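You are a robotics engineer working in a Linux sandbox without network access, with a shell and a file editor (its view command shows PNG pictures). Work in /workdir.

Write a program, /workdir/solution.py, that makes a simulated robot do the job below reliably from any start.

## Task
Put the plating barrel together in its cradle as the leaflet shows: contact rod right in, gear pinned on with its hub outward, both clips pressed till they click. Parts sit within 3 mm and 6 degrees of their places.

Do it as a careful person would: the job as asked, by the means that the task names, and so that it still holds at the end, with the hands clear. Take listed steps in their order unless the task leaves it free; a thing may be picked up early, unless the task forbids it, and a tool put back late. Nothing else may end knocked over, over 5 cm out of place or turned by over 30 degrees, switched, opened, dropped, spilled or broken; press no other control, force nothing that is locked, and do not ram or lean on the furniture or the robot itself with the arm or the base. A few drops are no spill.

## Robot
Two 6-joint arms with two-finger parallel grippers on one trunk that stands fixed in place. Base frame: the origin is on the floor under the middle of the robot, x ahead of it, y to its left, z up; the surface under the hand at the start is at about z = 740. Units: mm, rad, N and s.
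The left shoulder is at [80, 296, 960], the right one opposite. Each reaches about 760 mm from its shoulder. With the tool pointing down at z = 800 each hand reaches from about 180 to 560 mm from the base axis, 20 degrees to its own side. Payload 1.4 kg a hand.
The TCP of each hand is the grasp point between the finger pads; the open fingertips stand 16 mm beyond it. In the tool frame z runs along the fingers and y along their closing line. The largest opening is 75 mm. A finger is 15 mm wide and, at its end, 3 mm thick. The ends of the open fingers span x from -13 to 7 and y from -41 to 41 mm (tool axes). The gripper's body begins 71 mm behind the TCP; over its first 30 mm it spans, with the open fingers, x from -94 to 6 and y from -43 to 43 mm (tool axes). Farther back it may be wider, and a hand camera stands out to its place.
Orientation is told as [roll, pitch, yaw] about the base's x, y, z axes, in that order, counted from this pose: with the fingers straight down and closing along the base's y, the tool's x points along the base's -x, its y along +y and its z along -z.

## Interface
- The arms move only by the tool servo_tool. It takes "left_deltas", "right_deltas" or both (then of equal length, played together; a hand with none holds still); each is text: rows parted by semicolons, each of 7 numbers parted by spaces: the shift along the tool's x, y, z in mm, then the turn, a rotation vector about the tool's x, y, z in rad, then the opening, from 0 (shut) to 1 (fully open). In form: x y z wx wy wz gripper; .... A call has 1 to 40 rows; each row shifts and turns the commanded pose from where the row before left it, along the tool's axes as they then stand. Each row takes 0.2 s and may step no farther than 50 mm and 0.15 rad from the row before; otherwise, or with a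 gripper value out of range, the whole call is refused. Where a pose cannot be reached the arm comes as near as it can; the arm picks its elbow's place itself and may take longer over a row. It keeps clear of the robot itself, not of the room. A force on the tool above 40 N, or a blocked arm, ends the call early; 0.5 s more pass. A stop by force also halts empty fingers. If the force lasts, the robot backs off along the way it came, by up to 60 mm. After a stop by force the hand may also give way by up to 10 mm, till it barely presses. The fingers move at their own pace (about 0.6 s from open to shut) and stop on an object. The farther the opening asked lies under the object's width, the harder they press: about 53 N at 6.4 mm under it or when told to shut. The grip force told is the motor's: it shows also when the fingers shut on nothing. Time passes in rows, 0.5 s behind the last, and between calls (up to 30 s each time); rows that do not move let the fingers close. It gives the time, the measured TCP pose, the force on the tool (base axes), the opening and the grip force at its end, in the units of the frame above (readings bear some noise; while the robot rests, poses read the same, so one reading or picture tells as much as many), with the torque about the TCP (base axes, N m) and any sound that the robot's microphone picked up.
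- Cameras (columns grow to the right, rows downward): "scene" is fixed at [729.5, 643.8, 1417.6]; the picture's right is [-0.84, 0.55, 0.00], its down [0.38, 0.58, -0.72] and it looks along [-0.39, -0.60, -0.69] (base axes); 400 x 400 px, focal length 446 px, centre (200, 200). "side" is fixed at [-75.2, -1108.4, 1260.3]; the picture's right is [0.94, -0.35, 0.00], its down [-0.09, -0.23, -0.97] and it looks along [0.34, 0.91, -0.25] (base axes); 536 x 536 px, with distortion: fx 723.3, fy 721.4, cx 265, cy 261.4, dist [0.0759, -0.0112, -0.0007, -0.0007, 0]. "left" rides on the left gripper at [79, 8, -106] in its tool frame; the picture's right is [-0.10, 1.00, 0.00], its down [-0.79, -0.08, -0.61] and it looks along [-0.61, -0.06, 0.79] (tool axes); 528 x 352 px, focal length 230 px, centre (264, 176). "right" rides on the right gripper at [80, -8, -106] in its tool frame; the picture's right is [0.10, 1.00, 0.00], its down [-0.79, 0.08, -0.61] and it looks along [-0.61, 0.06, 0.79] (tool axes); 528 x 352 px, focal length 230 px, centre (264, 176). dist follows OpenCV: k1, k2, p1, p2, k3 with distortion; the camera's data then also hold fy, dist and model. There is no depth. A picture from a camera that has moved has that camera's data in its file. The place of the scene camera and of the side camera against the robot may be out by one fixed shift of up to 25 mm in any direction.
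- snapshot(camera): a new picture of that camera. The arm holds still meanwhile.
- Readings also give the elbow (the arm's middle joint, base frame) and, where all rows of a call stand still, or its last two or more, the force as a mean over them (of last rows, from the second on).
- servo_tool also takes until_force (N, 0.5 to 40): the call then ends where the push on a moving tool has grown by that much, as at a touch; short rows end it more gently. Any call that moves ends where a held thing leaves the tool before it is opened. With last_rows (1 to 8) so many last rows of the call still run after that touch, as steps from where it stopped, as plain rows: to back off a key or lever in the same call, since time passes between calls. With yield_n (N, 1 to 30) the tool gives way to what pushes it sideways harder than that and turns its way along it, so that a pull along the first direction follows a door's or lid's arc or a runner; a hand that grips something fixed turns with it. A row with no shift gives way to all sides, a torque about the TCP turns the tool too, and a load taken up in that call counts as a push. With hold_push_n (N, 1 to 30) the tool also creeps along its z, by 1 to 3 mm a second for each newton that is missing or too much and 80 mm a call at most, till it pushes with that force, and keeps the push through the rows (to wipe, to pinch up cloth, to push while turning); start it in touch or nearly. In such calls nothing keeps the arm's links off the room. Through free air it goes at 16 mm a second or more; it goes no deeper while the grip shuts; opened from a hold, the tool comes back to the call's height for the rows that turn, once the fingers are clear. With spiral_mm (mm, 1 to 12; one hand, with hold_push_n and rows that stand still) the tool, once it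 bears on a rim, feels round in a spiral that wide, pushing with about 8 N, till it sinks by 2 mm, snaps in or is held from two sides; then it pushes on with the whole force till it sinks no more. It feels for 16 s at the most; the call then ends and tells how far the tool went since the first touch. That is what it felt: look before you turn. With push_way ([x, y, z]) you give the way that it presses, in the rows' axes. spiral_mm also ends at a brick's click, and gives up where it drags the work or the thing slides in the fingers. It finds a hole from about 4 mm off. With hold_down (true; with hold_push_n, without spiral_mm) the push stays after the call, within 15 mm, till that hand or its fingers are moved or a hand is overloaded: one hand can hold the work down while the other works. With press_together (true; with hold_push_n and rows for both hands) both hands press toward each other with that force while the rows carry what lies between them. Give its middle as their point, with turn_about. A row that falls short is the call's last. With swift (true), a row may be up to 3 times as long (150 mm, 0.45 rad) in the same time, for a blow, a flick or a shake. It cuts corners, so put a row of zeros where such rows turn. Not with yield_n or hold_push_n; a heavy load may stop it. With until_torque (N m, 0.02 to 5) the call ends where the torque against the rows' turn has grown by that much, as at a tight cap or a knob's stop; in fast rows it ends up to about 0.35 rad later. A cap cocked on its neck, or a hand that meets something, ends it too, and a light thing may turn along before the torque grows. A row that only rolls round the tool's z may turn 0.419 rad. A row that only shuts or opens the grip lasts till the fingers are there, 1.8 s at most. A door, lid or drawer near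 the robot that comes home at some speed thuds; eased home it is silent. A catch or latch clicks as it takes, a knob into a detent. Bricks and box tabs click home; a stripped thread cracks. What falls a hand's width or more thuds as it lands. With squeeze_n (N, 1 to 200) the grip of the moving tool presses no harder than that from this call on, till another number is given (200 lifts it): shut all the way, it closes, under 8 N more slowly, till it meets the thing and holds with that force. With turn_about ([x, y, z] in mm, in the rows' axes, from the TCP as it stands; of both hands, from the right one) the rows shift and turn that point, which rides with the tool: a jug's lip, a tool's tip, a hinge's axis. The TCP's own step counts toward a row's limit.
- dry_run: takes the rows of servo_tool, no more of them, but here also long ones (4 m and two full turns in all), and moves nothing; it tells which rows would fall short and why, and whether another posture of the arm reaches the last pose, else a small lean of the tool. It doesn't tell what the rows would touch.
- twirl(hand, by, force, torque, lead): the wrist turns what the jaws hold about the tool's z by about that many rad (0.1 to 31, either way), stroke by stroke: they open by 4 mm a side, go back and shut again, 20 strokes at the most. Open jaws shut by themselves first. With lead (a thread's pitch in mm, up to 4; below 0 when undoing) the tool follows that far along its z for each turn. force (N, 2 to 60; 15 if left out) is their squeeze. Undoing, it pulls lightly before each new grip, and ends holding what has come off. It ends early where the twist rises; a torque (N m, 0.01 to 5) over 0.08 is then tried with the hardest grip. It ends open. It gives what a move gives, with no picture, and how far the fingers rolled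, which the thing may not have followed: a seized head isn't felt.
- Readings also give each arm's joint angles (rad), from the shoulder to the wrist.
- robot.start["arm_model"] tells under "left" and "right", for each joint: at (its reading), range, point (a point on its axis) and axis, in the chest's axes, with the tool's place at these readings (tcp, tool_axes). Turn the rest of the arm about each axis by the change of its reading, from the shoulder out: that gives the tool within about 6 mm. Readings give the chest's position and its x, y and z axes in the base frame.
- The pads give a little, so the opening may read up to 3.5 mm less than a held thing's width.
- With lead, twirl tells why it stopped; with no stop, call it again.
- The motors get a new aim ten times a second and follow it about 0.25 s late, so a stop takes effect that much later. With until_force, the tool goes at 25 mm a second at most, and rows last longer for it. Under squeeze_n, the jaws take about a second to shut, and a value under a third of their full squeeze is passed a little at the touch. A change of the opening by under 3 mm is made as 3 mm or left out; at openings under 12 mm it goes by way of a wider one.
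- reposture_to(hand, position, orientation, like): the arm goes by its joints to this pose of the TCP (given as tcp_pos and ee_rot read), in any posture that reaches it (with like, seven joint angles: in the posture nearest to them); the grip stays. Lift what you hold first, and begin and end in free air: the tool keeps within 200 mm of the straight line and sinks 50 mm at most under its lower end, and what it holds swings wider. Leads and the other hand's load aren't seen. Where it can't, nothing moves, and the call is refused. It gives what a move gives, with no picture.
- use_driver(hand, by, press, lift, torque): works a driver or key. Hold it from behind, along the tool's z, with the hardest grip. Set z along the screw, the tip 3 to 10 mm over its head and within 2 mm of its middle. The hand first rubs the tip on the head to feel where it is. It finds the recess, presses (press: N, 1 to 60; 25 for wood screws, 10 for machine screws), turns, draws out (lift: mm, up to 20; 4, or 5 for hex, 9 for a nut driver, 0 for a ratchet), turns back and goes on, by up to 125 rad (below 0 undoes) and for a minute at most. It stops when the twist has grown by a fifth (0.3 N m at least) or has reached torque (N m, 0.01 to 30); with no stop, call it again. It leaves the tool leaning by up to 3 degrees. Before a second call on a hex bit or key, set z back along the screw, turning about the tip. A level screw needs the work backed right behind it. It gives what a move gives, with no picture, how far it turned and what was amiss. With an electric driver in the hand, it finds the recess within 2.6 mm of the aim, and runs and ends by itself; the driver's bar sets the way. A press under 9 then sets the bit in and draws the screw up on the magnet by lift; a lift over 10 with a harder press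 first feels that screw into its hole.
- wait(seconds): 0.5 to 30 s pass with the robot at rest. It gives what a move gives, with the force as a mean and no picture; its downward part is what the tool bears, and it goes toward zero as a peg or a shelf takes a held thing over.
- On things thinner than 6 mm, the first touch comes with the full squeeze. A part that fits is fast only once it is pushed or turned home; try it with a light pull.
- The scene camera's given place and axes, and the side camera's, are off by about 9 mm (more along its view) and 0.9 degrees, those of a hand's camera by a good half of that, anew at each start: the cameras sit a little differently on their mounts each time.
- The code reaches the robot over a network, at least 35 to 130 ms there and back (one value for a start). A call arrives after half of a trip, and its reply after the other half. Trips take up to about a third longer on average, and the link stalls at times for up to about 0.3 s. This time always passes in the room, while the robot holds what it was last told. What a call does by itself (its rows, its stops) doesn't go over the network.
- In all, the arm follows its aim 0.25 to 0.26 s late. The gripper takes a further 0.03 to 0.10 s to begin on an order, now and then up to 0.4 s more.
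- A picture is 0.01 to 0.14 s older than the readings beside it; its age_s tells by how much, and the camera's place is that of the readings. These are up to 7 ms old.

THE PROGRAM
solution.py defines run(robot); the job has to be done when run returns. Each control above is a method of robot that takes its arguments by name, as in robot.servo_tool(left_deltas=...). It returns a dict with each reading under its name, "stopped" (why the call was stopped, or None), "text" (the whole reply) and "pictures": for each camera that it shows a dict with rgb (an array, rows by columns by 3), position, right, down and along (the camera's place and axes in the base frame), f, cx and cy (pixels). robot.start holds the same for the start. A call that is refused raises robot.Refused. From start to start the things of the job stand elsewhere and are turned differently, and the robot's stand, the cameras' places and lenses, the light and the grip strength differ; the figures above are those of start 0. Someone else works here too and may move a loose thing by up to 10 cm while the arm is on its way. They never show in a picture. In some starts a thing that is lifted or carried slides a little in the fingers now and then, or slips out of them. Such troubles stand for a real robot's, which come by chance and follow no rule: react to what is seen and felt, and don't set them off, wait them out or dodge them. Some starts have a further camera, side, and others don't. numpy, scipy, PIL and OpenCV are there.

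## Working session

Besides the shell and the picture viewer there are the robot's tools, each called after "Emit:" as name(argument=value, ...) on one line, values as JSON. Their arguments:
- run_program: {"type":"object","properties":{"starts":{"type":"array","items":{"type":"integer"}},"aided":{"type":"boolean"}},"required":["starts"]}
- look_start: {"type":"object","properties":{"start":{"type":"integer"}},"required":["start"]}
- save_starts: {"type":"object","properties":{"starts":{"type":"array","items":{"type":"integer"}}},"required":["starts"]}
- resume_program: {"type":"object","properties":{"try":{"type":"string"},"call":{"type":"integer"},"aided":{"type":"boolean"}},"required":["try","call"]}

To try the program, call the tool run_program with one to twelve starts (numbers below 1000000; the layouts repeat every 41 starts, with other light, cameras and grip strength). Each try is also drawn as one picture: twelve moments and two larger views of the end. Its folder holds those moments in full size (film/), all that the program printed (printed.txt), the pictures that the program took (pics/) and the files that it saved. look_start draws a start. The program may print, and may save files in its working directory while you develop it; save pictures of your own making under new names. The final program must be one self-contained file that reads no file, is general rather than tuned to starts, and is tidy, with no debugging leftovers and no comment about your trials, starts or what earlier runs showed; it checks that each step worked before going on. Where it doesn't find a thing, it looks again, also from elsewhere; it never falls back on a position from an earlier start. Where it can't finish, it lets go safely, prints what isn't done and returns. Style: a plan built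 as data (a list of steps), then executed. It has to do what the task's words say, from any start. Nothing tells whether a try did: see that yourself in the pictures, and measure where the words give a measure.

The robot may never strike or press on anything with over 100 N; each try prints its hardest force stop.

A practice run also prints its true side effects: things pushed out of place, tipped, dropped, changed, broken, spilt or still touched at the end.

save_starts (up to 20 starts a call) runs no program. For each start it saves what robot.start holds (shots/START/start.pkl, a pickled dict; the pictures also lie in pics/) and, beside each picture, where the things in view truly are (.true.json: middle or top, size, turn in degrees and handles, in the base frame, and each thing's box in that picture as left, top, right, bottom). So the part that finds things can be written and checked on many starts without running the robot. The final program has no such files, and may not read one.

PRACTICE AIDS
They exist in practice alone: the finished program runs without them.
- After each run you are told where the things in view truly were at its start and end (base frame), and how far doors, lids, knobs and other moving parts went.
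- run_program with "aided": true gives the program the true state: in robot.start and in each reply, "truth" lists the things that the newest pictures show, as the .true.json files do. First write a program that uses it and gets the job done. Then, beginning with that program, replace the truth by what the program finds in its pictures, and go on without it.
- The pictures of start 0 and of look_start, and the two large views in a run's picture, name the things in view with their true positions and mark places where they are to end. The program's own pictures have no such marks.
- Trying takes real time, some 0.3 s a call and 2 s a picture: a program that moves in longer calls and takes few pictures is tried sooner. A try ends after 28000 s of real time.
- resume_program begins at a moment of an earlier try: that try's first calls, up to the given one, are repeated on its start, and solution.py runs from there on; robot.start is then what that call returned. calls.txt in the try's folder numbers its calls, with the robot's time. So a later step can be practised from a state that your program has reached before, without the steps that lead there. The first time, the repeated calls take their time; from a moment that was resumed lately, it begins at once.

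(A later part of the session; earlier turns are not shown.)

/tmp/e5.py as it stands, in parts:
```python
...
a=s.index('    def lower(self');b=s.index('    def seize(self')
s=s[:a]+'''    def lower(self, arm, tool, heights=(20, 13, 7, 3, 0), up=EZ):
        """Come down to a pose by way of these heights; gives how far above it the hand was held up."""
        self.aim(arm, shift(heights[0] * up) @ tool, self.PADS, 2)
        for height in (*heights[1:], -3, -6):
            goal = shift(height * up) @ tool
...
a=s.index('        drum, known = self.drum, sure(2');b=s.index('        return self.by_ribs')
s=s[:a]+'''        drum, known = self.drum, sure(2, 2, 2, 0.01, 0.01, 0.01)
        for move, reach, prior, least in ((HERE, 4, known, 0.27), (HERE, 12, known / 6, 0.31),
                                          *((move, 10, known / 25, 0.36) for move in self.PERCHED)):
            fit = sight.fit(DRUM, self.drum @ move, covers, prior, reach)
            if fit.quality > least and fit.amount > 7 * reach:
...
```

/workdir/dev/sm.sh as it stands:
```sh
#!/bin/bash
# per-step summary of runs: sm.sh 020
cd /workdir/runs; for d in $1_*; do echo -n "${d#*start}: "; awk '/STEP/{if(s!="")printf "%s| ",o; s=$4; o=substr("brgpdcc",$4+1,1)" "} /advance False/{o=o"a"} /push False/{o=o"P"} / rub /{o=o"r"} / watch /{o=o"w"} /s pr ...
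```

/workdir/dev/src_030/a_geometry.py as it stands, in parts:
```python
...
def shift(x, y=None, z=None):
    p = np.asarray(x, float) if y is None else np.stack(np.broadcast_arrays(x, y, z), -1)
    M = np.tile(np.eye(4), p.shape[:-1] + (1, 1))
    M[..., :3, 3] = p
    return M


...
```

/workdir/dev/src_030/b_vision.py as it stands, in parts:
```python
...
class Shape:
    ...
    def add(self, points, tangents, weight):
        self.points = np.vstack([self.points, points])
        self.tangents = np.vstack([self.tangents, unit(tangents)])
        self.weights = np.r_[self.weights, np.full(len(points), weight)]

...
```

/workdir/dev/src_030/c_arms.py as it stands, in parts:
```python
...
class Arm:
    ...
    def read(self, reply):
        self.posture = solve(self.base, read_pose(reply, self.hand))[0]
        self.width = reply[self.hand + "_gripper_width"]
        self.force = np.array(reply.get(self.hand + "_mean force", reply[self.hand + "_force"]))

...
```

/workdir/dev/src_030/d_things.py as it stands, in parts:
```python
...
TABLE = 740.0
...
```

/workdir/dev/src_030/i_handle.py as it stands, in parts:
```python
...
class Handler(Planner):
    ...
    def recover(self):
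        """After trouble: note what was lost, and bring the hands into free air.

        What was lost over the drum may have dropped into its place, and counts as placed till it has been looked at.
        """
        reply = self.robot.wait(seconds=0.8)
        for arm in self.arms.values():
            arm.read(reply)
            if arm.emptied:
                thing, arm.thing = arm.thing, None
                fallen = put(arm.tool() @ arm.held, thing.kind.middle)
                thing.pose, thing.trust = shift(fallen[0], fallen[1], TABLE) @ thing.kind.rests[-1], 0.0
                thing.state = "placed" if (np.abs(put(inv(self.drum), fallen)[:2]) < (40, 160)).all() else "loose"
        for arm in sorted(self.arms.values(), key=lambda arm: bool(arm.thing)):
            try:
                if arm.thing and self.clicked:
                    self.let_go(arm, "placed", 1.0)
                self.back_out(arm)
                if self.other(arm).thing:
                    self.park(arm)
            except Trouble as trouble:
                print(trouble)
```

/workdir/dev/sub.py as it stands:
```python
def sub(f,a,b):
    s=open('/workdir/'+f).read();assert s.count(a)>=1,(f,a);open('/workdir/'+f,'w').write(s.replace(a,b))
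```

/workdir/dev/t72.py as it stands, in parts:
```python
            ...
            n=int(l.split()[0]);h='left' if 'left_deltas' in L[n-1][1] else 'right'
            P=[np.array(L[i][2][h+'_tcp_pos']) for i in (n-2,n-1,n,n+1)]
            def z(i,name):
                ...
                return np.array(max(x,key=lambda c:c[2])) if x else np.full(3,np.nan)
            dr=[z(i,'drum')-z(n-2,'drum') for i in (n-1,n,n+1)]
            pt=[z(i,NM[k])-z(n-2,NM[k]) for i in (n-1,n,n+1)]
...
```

Emit:
run_program(starts=[266,62,50,256,78,79,80,83,84,85], aided=true)

```text
start 266: the program ran to its end; ended at 870 s after 467 calls; force stops 0; side effects: none; picture: runs/030_start266/film.png
truly, at the start (base frame, mm): baffle plate middle [475.0, 180.0, 785.0], turned -90.0 degrees; contact rod middle [695.0, 224.0, 755.0], turned 90.0 degrees; drive gear middle [467.0, -78.0, 749.0], turned -78.0 degrees; lock pin middle [637.0, -65.0, 746.0], turned -69.0 degrees; barrel door middle [495.0, 64.0, 753.0], turned 96.0 degrees; door clip middle [569.0, -113.0, 755.0], turned -94.0 degrees; door clip middle [488.0, -214.0, 755.0], turned -178.0 degrees
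truly, at the end (base frame, mm): baffle plate middle [596.0, 50.0, 812.0], turned 105.0 degrees; contact rod middle [595.0, 95.0, 808.0], turned -174.0 degrees; drive gear middle [596.0, -44.0, 808.0], turned -180.0 degrees; lock pin middle [597.0, -61.0, 813.0], turned 34.0 degrees; barrel door middle [596.0, 50.0, 867.0], turned 90.0 degrees; door clip middle [596.0, 95.0, 867.0], turned -90.0 degrees; door clip middle [596.0, 5.0, 867.0], turned 91.0 degrees
door onto the collar: the door is not where it was
The barrel is put together.
t 870 cpu 137 MB 249

start 62: the program ran to its end; ended at 782 s after 382 calls; force stops 0; side effects: none; picture: runs/030_start62/film.png
truly, at the start (base frame, mm): baffle plate middle [275.0, 230.0, 785.0], turned -90.0 degrees; contact rod middle [495.0, 274.0, 755.0], turned 90.0 degrees; drive gear middle [307.0, -89.0, 749.0], turned -91.0 degrees; lock pin middle [336.0, -234.0, 746.0], turned 76.0 degrees; barrel door middle [273.0, 110.0, 753.0], turned -53.0 degrees; door clip middle [398.0, -140.0, 755.0], turned 98.0 degrees; door clip middle [395.0, -76.0, 755.0], turned 123.0 degrees; barrel drum middle [395.0, 87.0, 814.0], turned -90.0 degrees; barrel leaflet middle [655.0, 96.0, 873.0], turned -91.0 degrees
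truly, at the end (base frame, mm): baffle plate middle [395.0, 100.0, 812.0], turned -93.0 degrees; contact rod middle [396.0, 144.0, 808.0], turned -174.0 degrees; drive gear middle [394.0, 6.0, 808.0], turned 141.0 degrees; lock pin middle [393.0, -11.0, 813.0], turned 147.0 degrees; barrel door middle [395.0, 101.0, 867.0], turned -91.0 degrees; door clip middle [395.0, 56.0, 867.0], turned 89.0 degrees; door clip middle [396.0, 146.0, 867.0], turned 89.0 degrees
The barrel is put together.
t 782 cpu 113 MB 250

start 50: the program ran to its end; ended at 855 s after 444 calls; force stops 0; side effects: none; picture: runs/030_start50/film.png
truly, at the start (base frame, mm): baffle plate middle [425.0, 130.0, 785.0], turned -90.0 degrees; contact rod middle [645.0, 173.0, 755.0], turned 90.0 degrees; drive gear middle [527.0, -185.0, 749.0], turned -105.0 degrees; lock pin middle [671.0, -116.0, 746.0], turned -11.0 degrees; barrel door middle [415.0, -75.0, 753.0], turned 148.0 degrees; door clip middle [616.0, -182.0, 755.0], turned 16.0 degrees; door clip middle [504.0, -295.0, 755.0], turned 174.0 degrees; barrel drum middle [545.0, -13.0, 814.0], turned -90.0 degrees
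truly, at the end (base frame, mm): baffle plate middle [545.0, 1.0, 812.0], turned -96.0 degrees; contact rod middle [546.0, 44.0, 808.0], turned -3.0 degrees; drive gear middle [543.0, -95.0, 808.0], turned 179.0 degrees; lock pin middle [543.0, -111.0, 813.0], turned 167.0 degrees; barrel door middle [545.0, 1.0, 867.0], turned 89.0 degrees; door clip middle [546.0, 45.0, 867.0], turned 88.0 degrees; door clip middle [544.0, -45.0, 867.0], turned 89.0 degrees
The barrel is put together.
t 855 cpu 105 MB 253

start 256: the program ran to its end; ended at 1016 s after 510 calls; force stops 0; side effects: none; picture: runs/030_start256/film.png
truly, at the start (base frame, mm): baffle plate middle [425.0, 230.0, 785.0], turned -90.0 degrees; contact rod middle [645.0, 273.0, 755.0], turned 90.0 degrees; drive gear middle [416.0, -45.0, 749.0], turned -67.0 degrees; lock pin middle [639.0, 1.0, 746.0], turned -96.0 degrees; barrel door middle [427.0, 114.0, 753.0], turned -73.0 degrees; door clip middle [521.0, -64.0, 755.0], turned -110.0 degrees; door clip middle [554.0, -217.0, 755.0], turned -25.0 degrees; barrel drum middle [545.0, 87.0, 814.0], turned -90.0 degrees
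truly, at the end (base frame, mm): baffle plate middle [546.0, 101.0, 812.0], turned -91.0 degrees; contact rod middle [546.0, 145.0, 808.0], turned -6.0 degrees; drive gear middle [546.0, 6.0, 808.0], turned 112.0 degrees; lock pin middle [546.0, -11.0, 813.0], turned -49.0 degrees; barrel door middle [546.0, 101.0, 867.0], turned -90.0 degrees; door clip middle [546.0, 56.0, 867.0], turned -91.0 degrees; door clip middle [546.0, 146.0, 867.0], turned -90.0 degrees
The barrel is put together.
t 1016 cpu 146 MB 257

start 78: the program ran to its end; ended at 853 s after 456 calls; force stops 0; side effects: none; picture: runs/030_start78/film.png
truly, at the start (base frame, mm): baffle plate middle [425.0, 130.0, 785.0], turned -90.0 degrees; contact rod middle [645.0, 174.0, 755.0], turned 90.0 degrees; drive gear middle [441.0, -243.0, 749.0], turned -40.0 degrees; lock pin middle [533.0, -188.0, 746.0], turned 86.0 degrees; barrel door middle [430.0, -32.0, 753.0], turned 100.0 degrees; door clip middle [416.0, -158.0, 755.0], turned -127.0 degrees; door clip middle [552.0, -269.0, 755.0], turned 76.0 degrees; barrel drum middle [545.0, -13.0, 814.0], turned -90.0 degrees
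truly, at the end (base frame, mm): baffle plate middle [544.0, 1.0, 812.0], turned -95.0 degrees; contact rod middle [545.0, 45.0, 808.0], turned -178.0 degrees; drive gear middle [544.0, -96.0, 808.0], turned 148.0 degrees; lock pin middle [544.0, -111.0, 813.0], turned 170.0 degrees; barrel door middle [544.0, 1.0, 867.0], turned 90.0 degrees; door clip middle [544.0, -44.0, 867.0], turned -91.0 degrees; door clip middle [544.0, 46.0, 867.0], turned -89.0 degrees
clip at the gear's end: the clip slipped out of the fingers
clip at the rod's end: the fingers missed the clip
The barrel is put together.
t 853 cpu 118 MB 260

start 79: the program ran to its end; ended at 787 s after 394 calls; force stops 0; side effects: none; picture: runs/030_start79/film.png
truly, at the start (base frame, mm): baffle plate middle [325.0, 130.0, 785.0], turned -90.0 degrees; contact rod middle [545.0, 174.0, 755.0], turned 90.0 degrees; drive gear middle [290.0, -246.0, 749.0], turned 149.0 degrees; lock pin middle [548.0, -124.0, 746.0], turned -174.0 degrees; barrel door middle [351.0, 201.0, 753.0], turned 162.0 degrees; door clip middle [473.0, -172.0, 755.0], turned -87.0 degrees; door clip middle [402.0, -240.0, 755.0], turned -144.0 degrees; barrel drum middle [445.0, -13.0, 814.0], turned -90.0 degrees
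truly, at the end (base frame, mm): baffle plate middle [445.0, 0.0, 812.0], turned -93.0 degrees; contact rod middle [445.0, 44.0, 808.0], turned -174.0 degrees; drive gear middle [446.0, -96.0, 808.0], turned 0.0 degrees; lock pin middle [445.0, -112.0, 813.0], turned -158.0 degrees; barrel door middle [445.0, -1.0, 867.0], turned 90.0 degrees; door clip middle [445.0, 44.0, 867.0], turned -90.0 degrees; door clip middle [445.0, -46.0, 867.0], turned -90.0 degrees
The barrel is put together.
t 787 cpu 117 MB 250

start 80: the program ran to its end; ended at 806 s after 395 calls; force stops 0; side effects: none; picture: runs/030_start80/film.png
truly, at the start (base frame, mm): baffle plate middle [325.0, 180.0, 785.0], turned -90.0 degrees; contact rod middle [545.0, 224.0, 755.0], turned 90.0 degrees; drive gear middle [321.0, -55.0, 749.0], turned -20.0 degrees; lock pin middle [478.0, -230.0, 746.0], turned -163.0 degrees; barrel door middle [441.0, 248.0, 753.0], turned -137.0 degrees; door clip middle [542.0, -94.0, 755.0], turned 97.0 degrees; door clip middle [562.0, -214.0, 755.0], turned 111.0 degrees; barrel drum middle [445.0, 37.0, 814.0], turned -90.0 degrees
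truly, at the end (base frame, mm): baffle plate middle [445.0, 51.0, 812.0], turned -95.0 degrees; contact rod middle [446.0, 95.0, 808.0], turned -173.0 degrees; drive gear middle [444.0, -44.0, 808.0], turned 180.0 degrees; lock pin middle [444.0, -61.0, 813.0], turned 178.0 degrees; barrel door middle [445.0, 52.0, 867.0], turned 90.0 degrees; door clip middle [444.0, 6.0, 867.0], turned 89.0 degrees; door clip middle [445.0, 96.0, 867.0], turned -90.0 degrees
The barrel is put together.
t 806 cpu 116 MB 260

start 83: the program ran to its end; ended at 896 s after 432 calls; force stops 0; side effects: none; picture: runs/030_start83/film.png
truly, at the start (base frame, mm): baffle plate middle [375.0, 230.0, 785.0], turned -90.0 degrees; contact rod middle [595.0, 273.0, 755.0], turned 90.0 degrees; drive gear middle [367.0, -93.0, 749.0], turned 155.0 degrees; lock pin middle [577.0, -33.0, 746.0], turned -29.0 degrees; barrel door middle [355.0, 56.0, 753.0], turned 89.0 degrees; door clip middle [470.0, -70.0, 755.0], turned 131.0 degrees; door clip middle [547.0, -211.0, 755.0], turned -159.0 degrees
truly, at the end (base frame, mm): baffle plate middle [495.0, 100.0, 812.0], turned -94.0 degrees; contact rod middle [494.0, 144.0, 808.0], turned -6.0 degrees; drive gear middle [495.0, 4.0, 808.0], turned 136.0 degrees; lock pin middle [495.0, -11.0, 813.0], turned 177.0 degrees; barrel door middle [495.0, 100.0, 867.0], turned 90.0 degrees; door clip middle [495.0, 55.0, 867.0], turned 90.0 degrees; door clip middle [495.0, 145.0, 867.0], turned 90.0 degrees
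The barrel is put together.
t 896 cpu 115 MB 250

start 84: the program ran to its end; ended at 881 s after 414 calls; force stops 0; side effects: none; picture: runs/030_start84/film.png
truly, at the start (base frame, mm): baffle plate middle [325.0, 130.0, 785.0], turned -90.0 degrees; contact rod middle [545.0, 174.0, 755.0], turned 90.0 degrees; drive gear middle [295.0, -168.0, 749.0], turned 33.0 degrees; lock pin middle [381.0, -192.0, 746.0], turned 85.0 degrees; barrel door middle [294.0, -33.0, 753.0], turned 99.0 degrees; door clip middle [447.0, -178.0, 755.0], turned -149.0 degrees; door clip middle [450.0, -304.0, 755.0], turned -67.0 degrees; barrel drum middle [445.0, -13.0, 814.0], turned -90.0 degrees
truly, at the end (base frame, mm): baffle plate middle [446.0, 0.0, 812.0], turned -95.0 degrees; contact rod middle [446.0, 45.0, 808.0], turned -173.0 degrees; drive gear middle [446.0, -96.0, 808.0], turned -179.0 degrees; lock pin middle [446.0, -111.0, 813.0], turned 169.0 degrees; barrel door middle [446.0, 0.0, 867.0], turned 90.0 degrees; door clip middle [446.0, 45.0, 867.0], turned -90.0 degrees; door clip middle [446.0, -45.0, 867.0], turned 90.0 degrees
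The barrel is put together.
t 881 cpu 138 MB 241

start 85: the program ran to its end; ended at 727 s after 359 calls; force stops 0; side effects: none; picture: runs/030_start85/film.png
truly, at the start (base frame, mm): baffle plate middle [325.0, 230.0, 785.0], turned -90.0 degrees; contact rod middle [545.0, 273.0, 755.0], turned 90.0 degrees; drive gear middle [312.0, -6.0, 749.0], turned -126.0 degrees; lock pin middle [467.0, -185.0, 746.0], turned -62.0 degrees; barrel door middle [412.0, 318.0, 753.0], turned 158.0 degrees; door clip middle [456.0, -131.0, 755.0], turned 59.0 degrees; door clip middle [384.0, -100.0, 755.0], turned -141.0 degrees; barrel drum middle [445.0, 87.0, 814.0], turned -90.0 degrees; barrel leaflet middle [700.0, 131.0, 873.0], turned -93.0 degrees
truly, at the end (base frame, mm): baffle plate middle [445.0, 100.0, 812.0], turned 109.0 degrees; contact rod middle [445.0, 144.0, 808.0], turned -7.0 degrees; drive gear middle [444.0, 7.0, 808.0], turned 179.0 degrees; lock pin middle [443.0, -10.0, 813.0], turned -168.0 degrees; barrel door middle [445.0, 100.0, 867.0], turned 89.0 degrees; door clip middle [445.0, 56.0, 867.0], turned 89.0 degrees; door clip middle [445.0, 146.0, 867.0], turned -91.0 degrees
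The barrel is put together.
t 727 cpu 100 MB 259
```

```bash
cd /workdir; export OMP_NUM_THREADS=1; bash dev/sm.sh 030; sed -i 's/(n-2,n-1,n,n+1)/(n-2,n-1,n,n)/; s/(n-1,n,n+1)/(n-1,n-1,n)/g' dev/t72.py; python dev/t72.py 'runs/030_*'; awk '/STEP 5/,0' runs/030_start78/trace.txt | cut -c1-200 | head -60
```

```text
256: b wararp| r wp| g w| p dKda| d w| c P| c d  1009s
266: b w| r wp| g | p dKd| d Tw| c P| c d  863s
50: b w| r wp| g aa| p d| d w| c | c d  847s
62: b warar| r w| g waa| p | d w| c | c   773s
78: b w| r wp| g | p dw| d w| c T| c dTP  846s
79: b warar| r w| g | p d| d w| c | c w  779s
80: b warp| r w| g | p | d w| c | c w  797s
83: b war| r wp| g waaa| p | d w| c w| c d  887s
84: b wp| r w| g | p d| d w| c | c w  873s
85: b war| r w| g w| p | d w| c | c   721s
55
030_start79 1 left trim [ 3.6 -0.6  2.9] 1st [-1.5  2.2 -1.1] 2nd [ 1.4 -0.6  0.7] drum [ 0.  0. -1.] [ 0.  0. -1.] [ 0.  0. -1.] part [-2.  0. -2.] [-2.  0. -2.] [-1.  0. -2.]
302  599s STEP 5 clip at the gear's end
305  613s locate clip 0.50 [6 -269 -53] [-0.5 -0.2  0.4]
305  613s choose right direct merit 0.5 width 14 lean 36 spot cpu 87
307  621s  pregrasp q 0.43 [-1.2 2.0 -0.1][0.2 -0.1 0.5] [ 0.2 -2.4  0.4]
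314  629s  lower 0.5 miss [-0.6 -0.4 -0.5] F [-1 -0 3]
315  630s  grip 0 -> 12.7
317  635s TROUBLE Trouble('the clip slipped out of the fingers')
320  642s locate clip 0.43 [-131 -158 -53] [-2.1  0.3  0.3]
320  642s choose right direct merit 0.5 width 14 lean 35 spot cpu 90
322  649s  pregrasp q 0.60 [-1.3 -0.4 -0.0][0.0 0.4 0.3] [-0.8 -0.2  0.3]
328  656s  lower 0.8 miss [0.2 -0.3 -0.8] F [-0 -1 2]
329  657s  grip 0 -> 12.7
333  665s   move 25:25.2[-0.4 -0.9]F0 x2 aside [0.0 0.0 0.0] trim [0.3 1.5 -1.6]
334  665s  held 0.42 tip [0.3 -0.3 0.3] turn [0.3 -0.5 -0.2] w 12.7 
334  665s  drum 0.44/50 ribs -0.9 mouth [-0.1 0.8 0.3] [0.0 0.1 -0.0]
334  665s  measured True ERR [-0.5 1.2 -0.6]
337  668s   move 19:19.5[2.5 1.4]F-1 x3 aside [0.0 0.0 0.0] trim [1.5 2.1 0.3]
338  668s  drum 0.45/41 ribs -0.9 mouth [1.4 -0.9 0.5] [0.2 0.1 0.1]
340  671s   move 18:17.9[0.7 0.3]F2 x2 aside [0.0 0.0 0.0] trim [1.3 1.3 0.3]
346  677s  advance True 15:13.1[-1.8 -0.3]F1 13:12.3[0.3 -0.5]F1 10:11.4[0.8 0.8]F2 8:6.5[-0.9 0.5]F1 5:5.2[-0.7 1.0]F0 3:2.7[-0.8 0.5]F2
347  677s  held 0.45 tip [-0.2 0.2 0.2] turn [0.1 -0.6 -0.2] w 12.7 
347  677s  drum 0.54/72 ribs -0.9 mouth [0.1 -1.1 1.1] [-0.3 -0.0 -0.3]
347  677s  measured True ERR [0.7 1.9 -0.9]
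353  684s  advance True 2:1.3[-1.0 0.4]F1
359  690s  push True 4:3.1[-0.4 -0.5]F0 f4:-0.3[-1.3 -0.2][2 0 2] f6:-1.3[-1.4 0.2][-6 -3 3] f9:-2.2[-0.6 -1.8][-4 -3 8] f12:-3.3[-0.6 -1.2][-4 -2 12] f14:-4.6[-1.2 -1.7][-1 -0 14]*
360  691s  grip 33 -> 32.9
361  693s STEP 6 clip at the rod's end
363  700s locate clip 0.24 [11 -195 -53] [-7.2 -4.1  8.4]
363  700s choose right detour merit 0.6 width 16 lean 24 spot cpu 100
365  715s  pregrasp q 0.28 [1.0 1.0 -0.1][-0.0 -0.1 0.5] [-8.5 -3.7  8.3]
372  722s  lower -0.1 miss [1.2 0.3 0.1] F [-2 -1 1]
373  723s  grip 0 -> 0.0
374  725s  grip 27 -> 26.9
374  725s TROUBLE Trouble('the fingers missed the clip')
382  747s locate clip 0.52 [18 -193 -61] [ 0.1 -1.9  0.1]
382  747s choose right exchange merit -0.3 width 57 lean 18 spot cpu 114
384  759s  pregrasp q 0.40 [0.3 0.2 1.3][-0.2 -0.3 -0.1] [ 1.2 -1.1  0.2]
391  767s  lower 0.5 miss [-0.6 -0.2 -0.5] F [0 0 2]
392  768s  grip 0 -> 56.6
393  770s pass on [414 -91 971] width 14
407  792s  grip 0 -> 12.7
408  793s  grip 68 -> 67.7
410  800s   seen 397 0.66 [-2.7 -2.2 -3.9][2.7 2.2 -0.1]
410  800s   seen 400 0.65 [-3.2 -2.9 -4.0][2.9 2.2 -0.1]
410  800s passed
413  806s   move 25:25.6[-0.6 -1.5]F1 x2 aside [0.0 0.0 0.0] trim [1.6 2.5 -3.4]
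414  806s  held 0.32 tip [0.5 -0.5 0.0] turn [0.5 0.5 0.6] w 12.7 
414  806s  drum 0.57/43 ribs -0.5 mouth [1.6 0.3 -0.1] [-0.1 0.2 -0.1]
414  806s  measured True ERR [-0.4 -0.1 0.4]
417  810s   move 19:15.8[-1.1 0.3]F1 x3 aside [0.0 0.0 0.0] trim [2.3 3.9 -3.4]
418  810s  drum 0.54/55 ribs -0.5 mouth [1.6 -0.4 1.0] [-0.1 0.1 -0.3]
420  812s   move 18:15.3[-0.3 -0.0]F-1 x2 aside [0.0 0.0 0.0] trim [2.6 3.7 -2.7]
426  818s  advance True 15:15.7[0.1 -0.3]F1 13:12.9[-0.1 -0.6]F2 10:10.8[0.5 0.1]F2 8:9.3[1.4 0.5]F1 5:7.6[0.6 0.1]F1 3:3.7[0.5 0.3]F0
427  818s  held 0.40 tip [0.0 -0.5 -0.0] turn [0.2 0.2 0.2] w 12.7 
427  818s  drum 0.56/65 ribs -0.2 mouth [0.7 -1.4 0.5] [-0.1 -0.2 -0.2]
427  818s  measured True ERR [0.5 -0.1 -0.8]
430  822s  advance True 2:2.2[2.1 0.7]F4 -1:1.9[2.4 0.8]F5
439  831s  push False 4:3.8[0.6 0.4]F2 f4:1.5[2.0 1.9][0 -1 5] f6:0.6[1.1 1.3][1 -2 8] f9:-0.4[1.2 1.8][-6 3 9] f12:-1.2[1.0 2.7][-6 3 11] f14:-2.1[0.8 1.9][-2 -0 16] f16:-2.8[0.6 2.0][-4 1 17] f19:-4
441  833s   move 6:5.3[2.0 0.1]F-1 x2 aside [0.0 1.4 0.0] trim [-0.7 2.3 -1.9]
442  834s  advance True 4:3.8[1.2 0.2]F0
```

View /workdir/runs/030_start78/film.png

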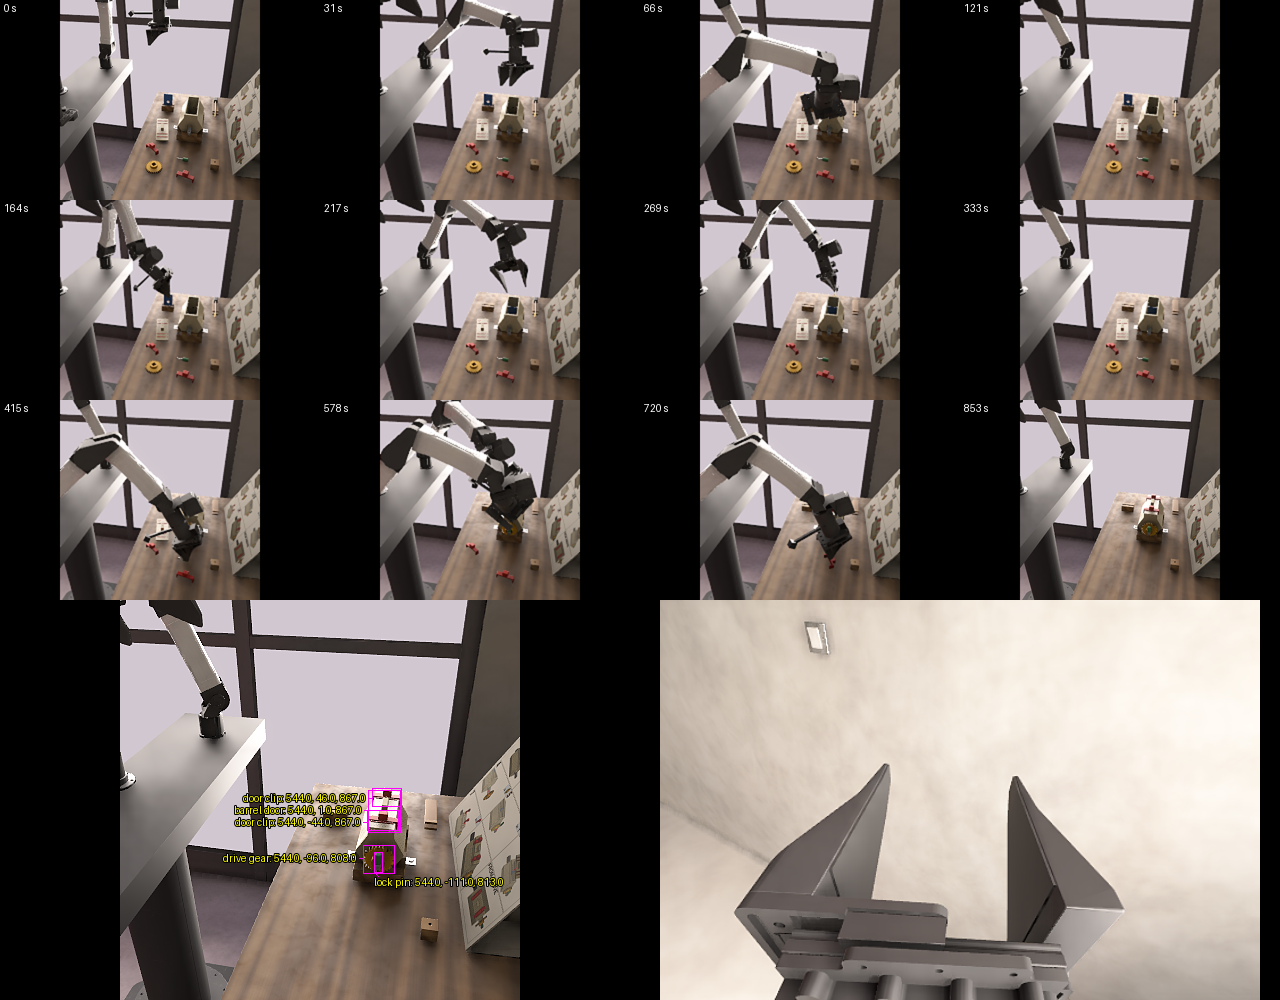

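```bash
cd /workdir; export OMP_NUM_THREADS=1; python - <<'E'
exec(open('/workdir/dev/sub.py').read())
sub('src/i_handle.py','''                thing.pose, thing.trust = shift(fallen[0], fallen[1], TABLE) @ thing.kind.rests[-1], 0.0
''','''                thing.pose, thing.trust, thing.upset = shift(*fallen[:2], TABLE) @ thing.kind.rests[-1], 0.0, True
''')
E
cat src/*.py > /tmp/all.py; awk 'length>120' /tmp/all.py | wc -l; awk 'length>130' /tmp/all.py | wc -l; python -m pyflakes /tmp/all.py 2>&1 | head; python - <<'E'
import ast,re,collections
s=open('/tmp/all.py').read();T=ast.parse(s)
names=set()
for n in ast.walk(T):
    if isinstance(n,(ast.FunctionDef,ast.ClassDef)): names.add(n.name)
    if isinstance(n,ast.Name) and isinstance(n.ctx,ast.Store): names.add(n.id)
    if isinstance(n,ast.Attribute) and isinstance(n.ctx,ast.Store): names.add(n.attr)
    if isinstance(n,ast.arg): names.add(n.arg)
    if isinstance(n,ast.alias): names.add(n.asname or n.name)
loads=collections.Counter()
for n in ast.walk(T):
    if isinstance(n,ast.Name) and isinstance(n.ctx,ast.Load): loads[n.id]+=1
    if isinstance(n,ast.Attribute) and isinstance(n.ctx,ast.Load): loads[n.attr]+=1
print(sorted(x for x in names if not loads[x]))
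for f in ast.walk(T):
    if isinstance(f,ast.FunctionDef):
        st={n.id for n in ast.walk(f) if isinstance(n,ast.Name) and isinstance(n.ctx,ast.Store)}|{a.arg for a in f.args.args}
        ld={n.id for n in ast.walk(f) if isinstance(n,ast.Name) and isinstance(n.ctx,ast.Load)}
        u=st-ld-{'_','self'}
        if u: print(f.name,u)
E
grep -n "#" /tmp/all.py | cut -c1-170 | head -80
```

```text
39
7
python3.13: No module named pyflakes
['_']
learn_arm {'attempt'}
17:# ---------------------------------------------------------------- geometry
155:# ---------------------------------------------------------------- arm kinematics
156:# A posture: the shoulder's yaw, three pitches (shoulder, elbow, wrist), the wrist's side swing and its roll.
160:STRETCHED = -0.8    # with the elbow straighter than this the arm trembles, and reads forces that aren't there
163:STIFFNESS = np.array([400, 350, 350, 24, 24, 24]) * 1000    # N mm a radian
197:# ---------------------------------------------------------------- shapes, and fitting them to pictures
428:    SWELL = 0.3    # by so many pixels blur may swell a shape, which then seems nearer than it is
456:# ---------------------------------------------------------------- the arms' bodies and their errors
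597:# ---------------------------------------------------------------- the shapes of the hand and of the parts
741:# ---------------------------------------------------------------- the parts and the plan
746:JIG = blocks(((84, 116), (-216, -184), (-68, -41)), ((-74, 74), (-13, 13), (-68, -60)))  # pin stand, cradle's lugs
756:    way: np.ndarray        # where the fingers point when the hand is upright
758:    leans: tuple = (12,)   # the best leans of the hand toward its camera's side, in degrees
760:    short: float = 0.0     # how far before the seat the fingers have to let go; infinite if it won't do for seating
761:    squeeze: float = 200   # the hardest that the fingers may press
866:    entry: float           # the depth at which the tip meets the mouth
867:    plays: tuple           # how far apart the tries lie, along x and across it, in feeling for the mouth and behind it
868:    force: float           # the push that it gets at the seat
869:    view: tuple            # from where its depth is seen best, to either side
870:    throat: float = 5.0    # how far behind the mouth it is surely guided
871:    slotted: bool = False  # it runs in a narrow slot, and could also go down beside it
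872:    ajar: tuple = ()       # moves from the seat to where it may come to rest beside it
873:    clicks: bool = False   # it is home when it is heard to click
898:    state: str = "loose"   # or "held", or "placed"
901:    upset: bool = False    # it may no longer rest in the usual way
904:    shunned: np.ndarray = 0.0    # counts against the grips that have been tried on it
905:    lift: float = LIFT     # the height from which it is approached, and to which it is lifted
920:# ---------------------------------------------------------------- moving
930:TROUBLES = (Trouble, ValueError, IndexError)    # the last two arise where a search leaves nothing to choose from
950:    ELBOW_ROOM = 18.0    # the robot itself keeps its limbs farther from the other arm than their size asks for
1099:# ---------------------------------------------------------------- looking
1102:FAINT, FAIR = 0.1, 0.24    # marks for a part that is worth a closer look, and for one that counts as seen
1317:    # ---- the drum and the arms' errors
1438:    # ---- the loose parts
1550:# ---------------------------------------------------------------- choosing hands and grips
1556:    grip: int               # the number of one of the part's grips
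1557:    goal: np.ndarray        # the part's pose: in the drum's frame for a seat, else in the room's
1558:    then: "Choice" = None   # the other hand's share, if the part is passed on to it there
1562:    HOVER = 26.0    # the distance from the mouth to which parts are carried
1563:    OVERRUN = 4.0   # the room that fingers need beyond the seat, lest they bear the push for a click themselves
1564:    SPARE = 11.0    # by so much the fingers are opened wider than a part
1565:    ASUNDER = 90.0  # the straight way on which the hands meet and part again
1722:# ---------------------------------------------------------------- taking parts up and setting them down
1935:# ---------------------------------------------------------------- putting parts in
1943:    seat: np.ndarray          # where the held frame ends, in the drum's frame
1944:    tip: np.ndarray           # the point that leads, in the held frame
1945:    drum: np.ndarray          # the drum's pose as this hand last saw it
1946:    known: np.ndarray = None  # and what is known of that
1947:    watched: bool = False     # whether the other hand has seen it
1948:    aside: np.ndarray = 0.0   # how far beside the way it feels
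1949:    told: float = 0.0         # the depth last commanded
1978:    GRAIN = sure(0.3, 0.3, 0.3, 0.003, 0.003, 0.003)       # no picture tells a pose more finely
1979:    DEPTH = sure(0.1, 0.1, 2.5, 0.015, 0.015, 0.001)       # nor this finely along its line of sight
1980:    ENOUGH = 1.3                                           # the doubt with which a tip is brought to its mouth
1981:    PERCHED = shift(3, 0, 7.5) @ spin(0, [0.11, -0.11])    # how the drum sits when one end has caught on the cradle
```

```bash
cd /workdir; awk 'length>120{print FILENAME":"FNR": "length": "$0}' src/*.py
```

```text
src/c_arms.py:32: 121:     for link, middle, weight in ((1, (0, 0, 150), 12), (2, (130, 0, 50), 10), (3, (20, 0, -60), 7), (5, (0, 0, -60), 8)):
src/c_arms.py:66: 121:         """told is the pose last commanded, aimed the posture meant by it, and trim the allowance for the joints' lag."""
src/d_things.py:37: 122:     def __init__(self, name, shape, paint, turns, rests, pinches, tip, heel, holder=None, falls=(), twins=(), plain=True):
src/d_things.py:38: 125:         self.name, self.shape, self.tints, self.turns, self.rests, self.falls = name, shape, list(paint), turns, rests, falls
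src/d_things.py:44: 124:         marks = [spread_out(np.vstack([0.85 * inside[k] + 0.15 * shape.hulls[k].mean(0) for k in solids]), 30 // len(paint))
src/d_things.py:50: 123:             upright = frame(np.c_[np.cross(sign * pinch.closing, pinch.way), sign * pinch.closing, pinch.way], pinch.point)
src/d_things.py:96: 125:     pinches=[Pinch((0, 0, 11), EY, EX, 13, (33,)), Pinch((0, 0, -1.6), EZ, EX, 41.3, cost=0.5, short=np.inf, squeeze=12)] + [
src/d_things.py:98: 129:         for z, skew, width, cost in ((10, 20, 19, 0.6), (10, 40, 23, 0.9), (-1, 68, 42, 2), (-13, 14, 5, 1.6), (-16.5, 34, 7, 2))
src/d_things.py:147: 134:              (0, 4, 3, 0.044, 0, 0), (0, 7, 3, 0.044, 0, 0), (3.5, 0, 3, 0, -0.13, 0), (3.5, 4, 6, 0, 0, 0), (3.5, -4, 6, 0, 0, 0))]),
src/d_things.py:148: 127:     Step("clip at the gear's end", CLIP, shift(0, -45, 57), -EZ, 12.4, ((1.6, 0), (0, 1.4)), 23, (0.6, 0.5, 0.6), clicks=True),
src/d_things.py:149: 125:     Step("clip at the rod's end", CLIP, shift(0, 45, 57), -EZ, 12.4, ((1.6, 0), (0, 1.4)), 23, (0.6, 0.5, 0.6), clicks=True),
src/e_motion.py:40: 126:         self.fixtures = {"robot": (blocks(((-70, 175), (-440, 440), (790, 850)), ((-110, 10), (-60, 60), (790, 1700))), HERE)}
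src/e_motion.py:62: 126:             least = np.minimum(least, self.arms_apart(middles, radii, *other.balls(other.posture, other.opening, other.load)))
src/e_motion.py:75: 124:             rows = np.c_[untwist(inv(np.concatenate([[arm.told], some[:-1]])) @ some), np.full(len(some), arm.opening / 75)]
src/e_motion.py:89: 131:                 raise (Trouble if reply["stopped"] else NoWay)(f"the {arm.hand} arm stopped: {reply['stopped'] or 'out of reach'}")
src/g_look.py:52: 133:                       - 0.06 * np.abs(postures - arm.posture).max(1) + 0.1 * arm.side * np.tanh((target[1] - self.drum[1, 3]) / 100))
src/g_look.py:55: 127:                      if not any(shape.hides(put(inv(pose), eye), put(inv(pose), target[None]))[0] for shape, pose in blockers))
src/g_look.py:74: 121:         fits = [Fit(edges, pictures, (), guess, nominal, sure(8, 8, 8, 0.008, 0.008, 0.008), BLURS) for guess in guesses]
src/g_look.py:128: 124:                 unknown.solid([(x, y, z) for x, z in ((130, -68), (325, 200), (600, 200), (600, -68)) for y in (-330, 330)])
src/g_look.py:142: 124:             novelty = np.linalg.norm((postures[:, None] - np.array(seen or [arm.posture])) * [3, 2, 2, 1, 1.5, 0.7], axis=2)
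src/g_look.py:163: 122:                 samples.append(sight.picture.at(sight.picture.chroma, pixels)[(light > np.median(light)) & (light < 245)])
src/g_look.py:284: 121:             sight = self.look_at(thing.middle, (reach, reach + 50), from_above(0.75 if kind is BAFFLE else 0.92), things)
src/h_plan.py:32: 138:             merits[some] = 0.6 + 0.45 * np.log(np.minimum(1, reach[some] / 0.3)) + 0.1 * np.minimum(wide, 10) + 0.25 * np.minimum(wide, 0)
src/h_plan.py:50: 137:         merits[:, usable] = self.fitness(arm, ways, np.tile(kind.widths[usable] + 7, len(seats)), [thing], close).reshape(len(seats), -1)
src/h_plan.py:56: 122:         options = [(arm, self.on_the_table(arm, thing, thing.pose @ kind.grips, kind.widths) - kind.costs - thing.shunned,
src/h_plan.py:87: 128:             hands = np.array([put(grip, hand_balls(width + self.SPARE)[:, :3]) for grip, width in zip(kind.grips, kind.widths)])
src/h_plan.py:105: 121:         return Choice(merits[k], giver, grips[0, k], poses[k], Choice(merits[k], taker, grips[1, k], seats[grips[1, k]]))
src/h_plan.py:110: 122:         poses = (self.drum @ shift(draw(-140, 100, 3000), draw(-300, 280, 3000), -68) @ spin(2, draw(-np.pi, np.pi, 3000))
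src/h_plan.py:146: 121:         """The best way for the shut fingertips to draw a part out, rising lest it jam: merit, arm and six tool poses."""
src/h_plan.py:158: 126:             ways = shift(run[:, None] * np.c_[[0, 0, 0, 0.5, 1, 1]]) @ starts[:, None] @ shift(0, 0, [-50, -22, 0, 0, 0, -40])
src/h_plan.py:161: 134:             free = clearance_at(ways[:, 1:3].reshape(-1, 4, 4), fingers, [(kind.shape, thing.pose, 0)], 5.0).reshape(-1, 2).min(1) > 2
src/h_plan.py:170: 138:             figures = np.vstack([best, (best + self.random.normal(0, spread, (60, 20, 6)) * (high - low)).reshape(-1, 6)]).clip(low, high)
src/i_handle.py:76: 123:         if not (max(width - 4.5, 1.5) < arm.width < width + 2.5 or np.isinf(kind.shorts[choice.grip]) and arm.width > 1.2):
src/i_handle.py:138: 125:         fits = [Fit(kind.shape, sight.picture, covers, guess, view, chained(known, unsure), BLURS) for guess, known in tries]
src/i_handle.py:156: 129:                         if self.room(arm, arm.posture[None], arm.width + spare + 3, but=[thing, "table"])[0] > 0), arm.width + 7)
src/j_assemble.py:76: 124:         weights = sight.shows(edges + outward, sight.covers(held + clips, 1.2)) * np.where(y * step.seat[1, 3] > 0, 1, 0.15)
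src/j_assemble.py:146: 121:         room = self.room(arm, arm.reach(self.drum @ inv(course.drum) @ tools)[0], arm.width, but=[arm.thing], alone=True)
src/j_assemble.py:257: 128:             views += sight.picture.search(kind.shape, on_top, on_top @ shift(x, y, 0) @ spin(2, yaw) @ inv(on_top), covers, 2.5)
src/j_assemble.py:270: 121:         ways = self.drum @ shift(-np.outer([0, depth + 4, depth + self.HOVER], step.way)) @ (seats @ inv(holds))[:, None]
```

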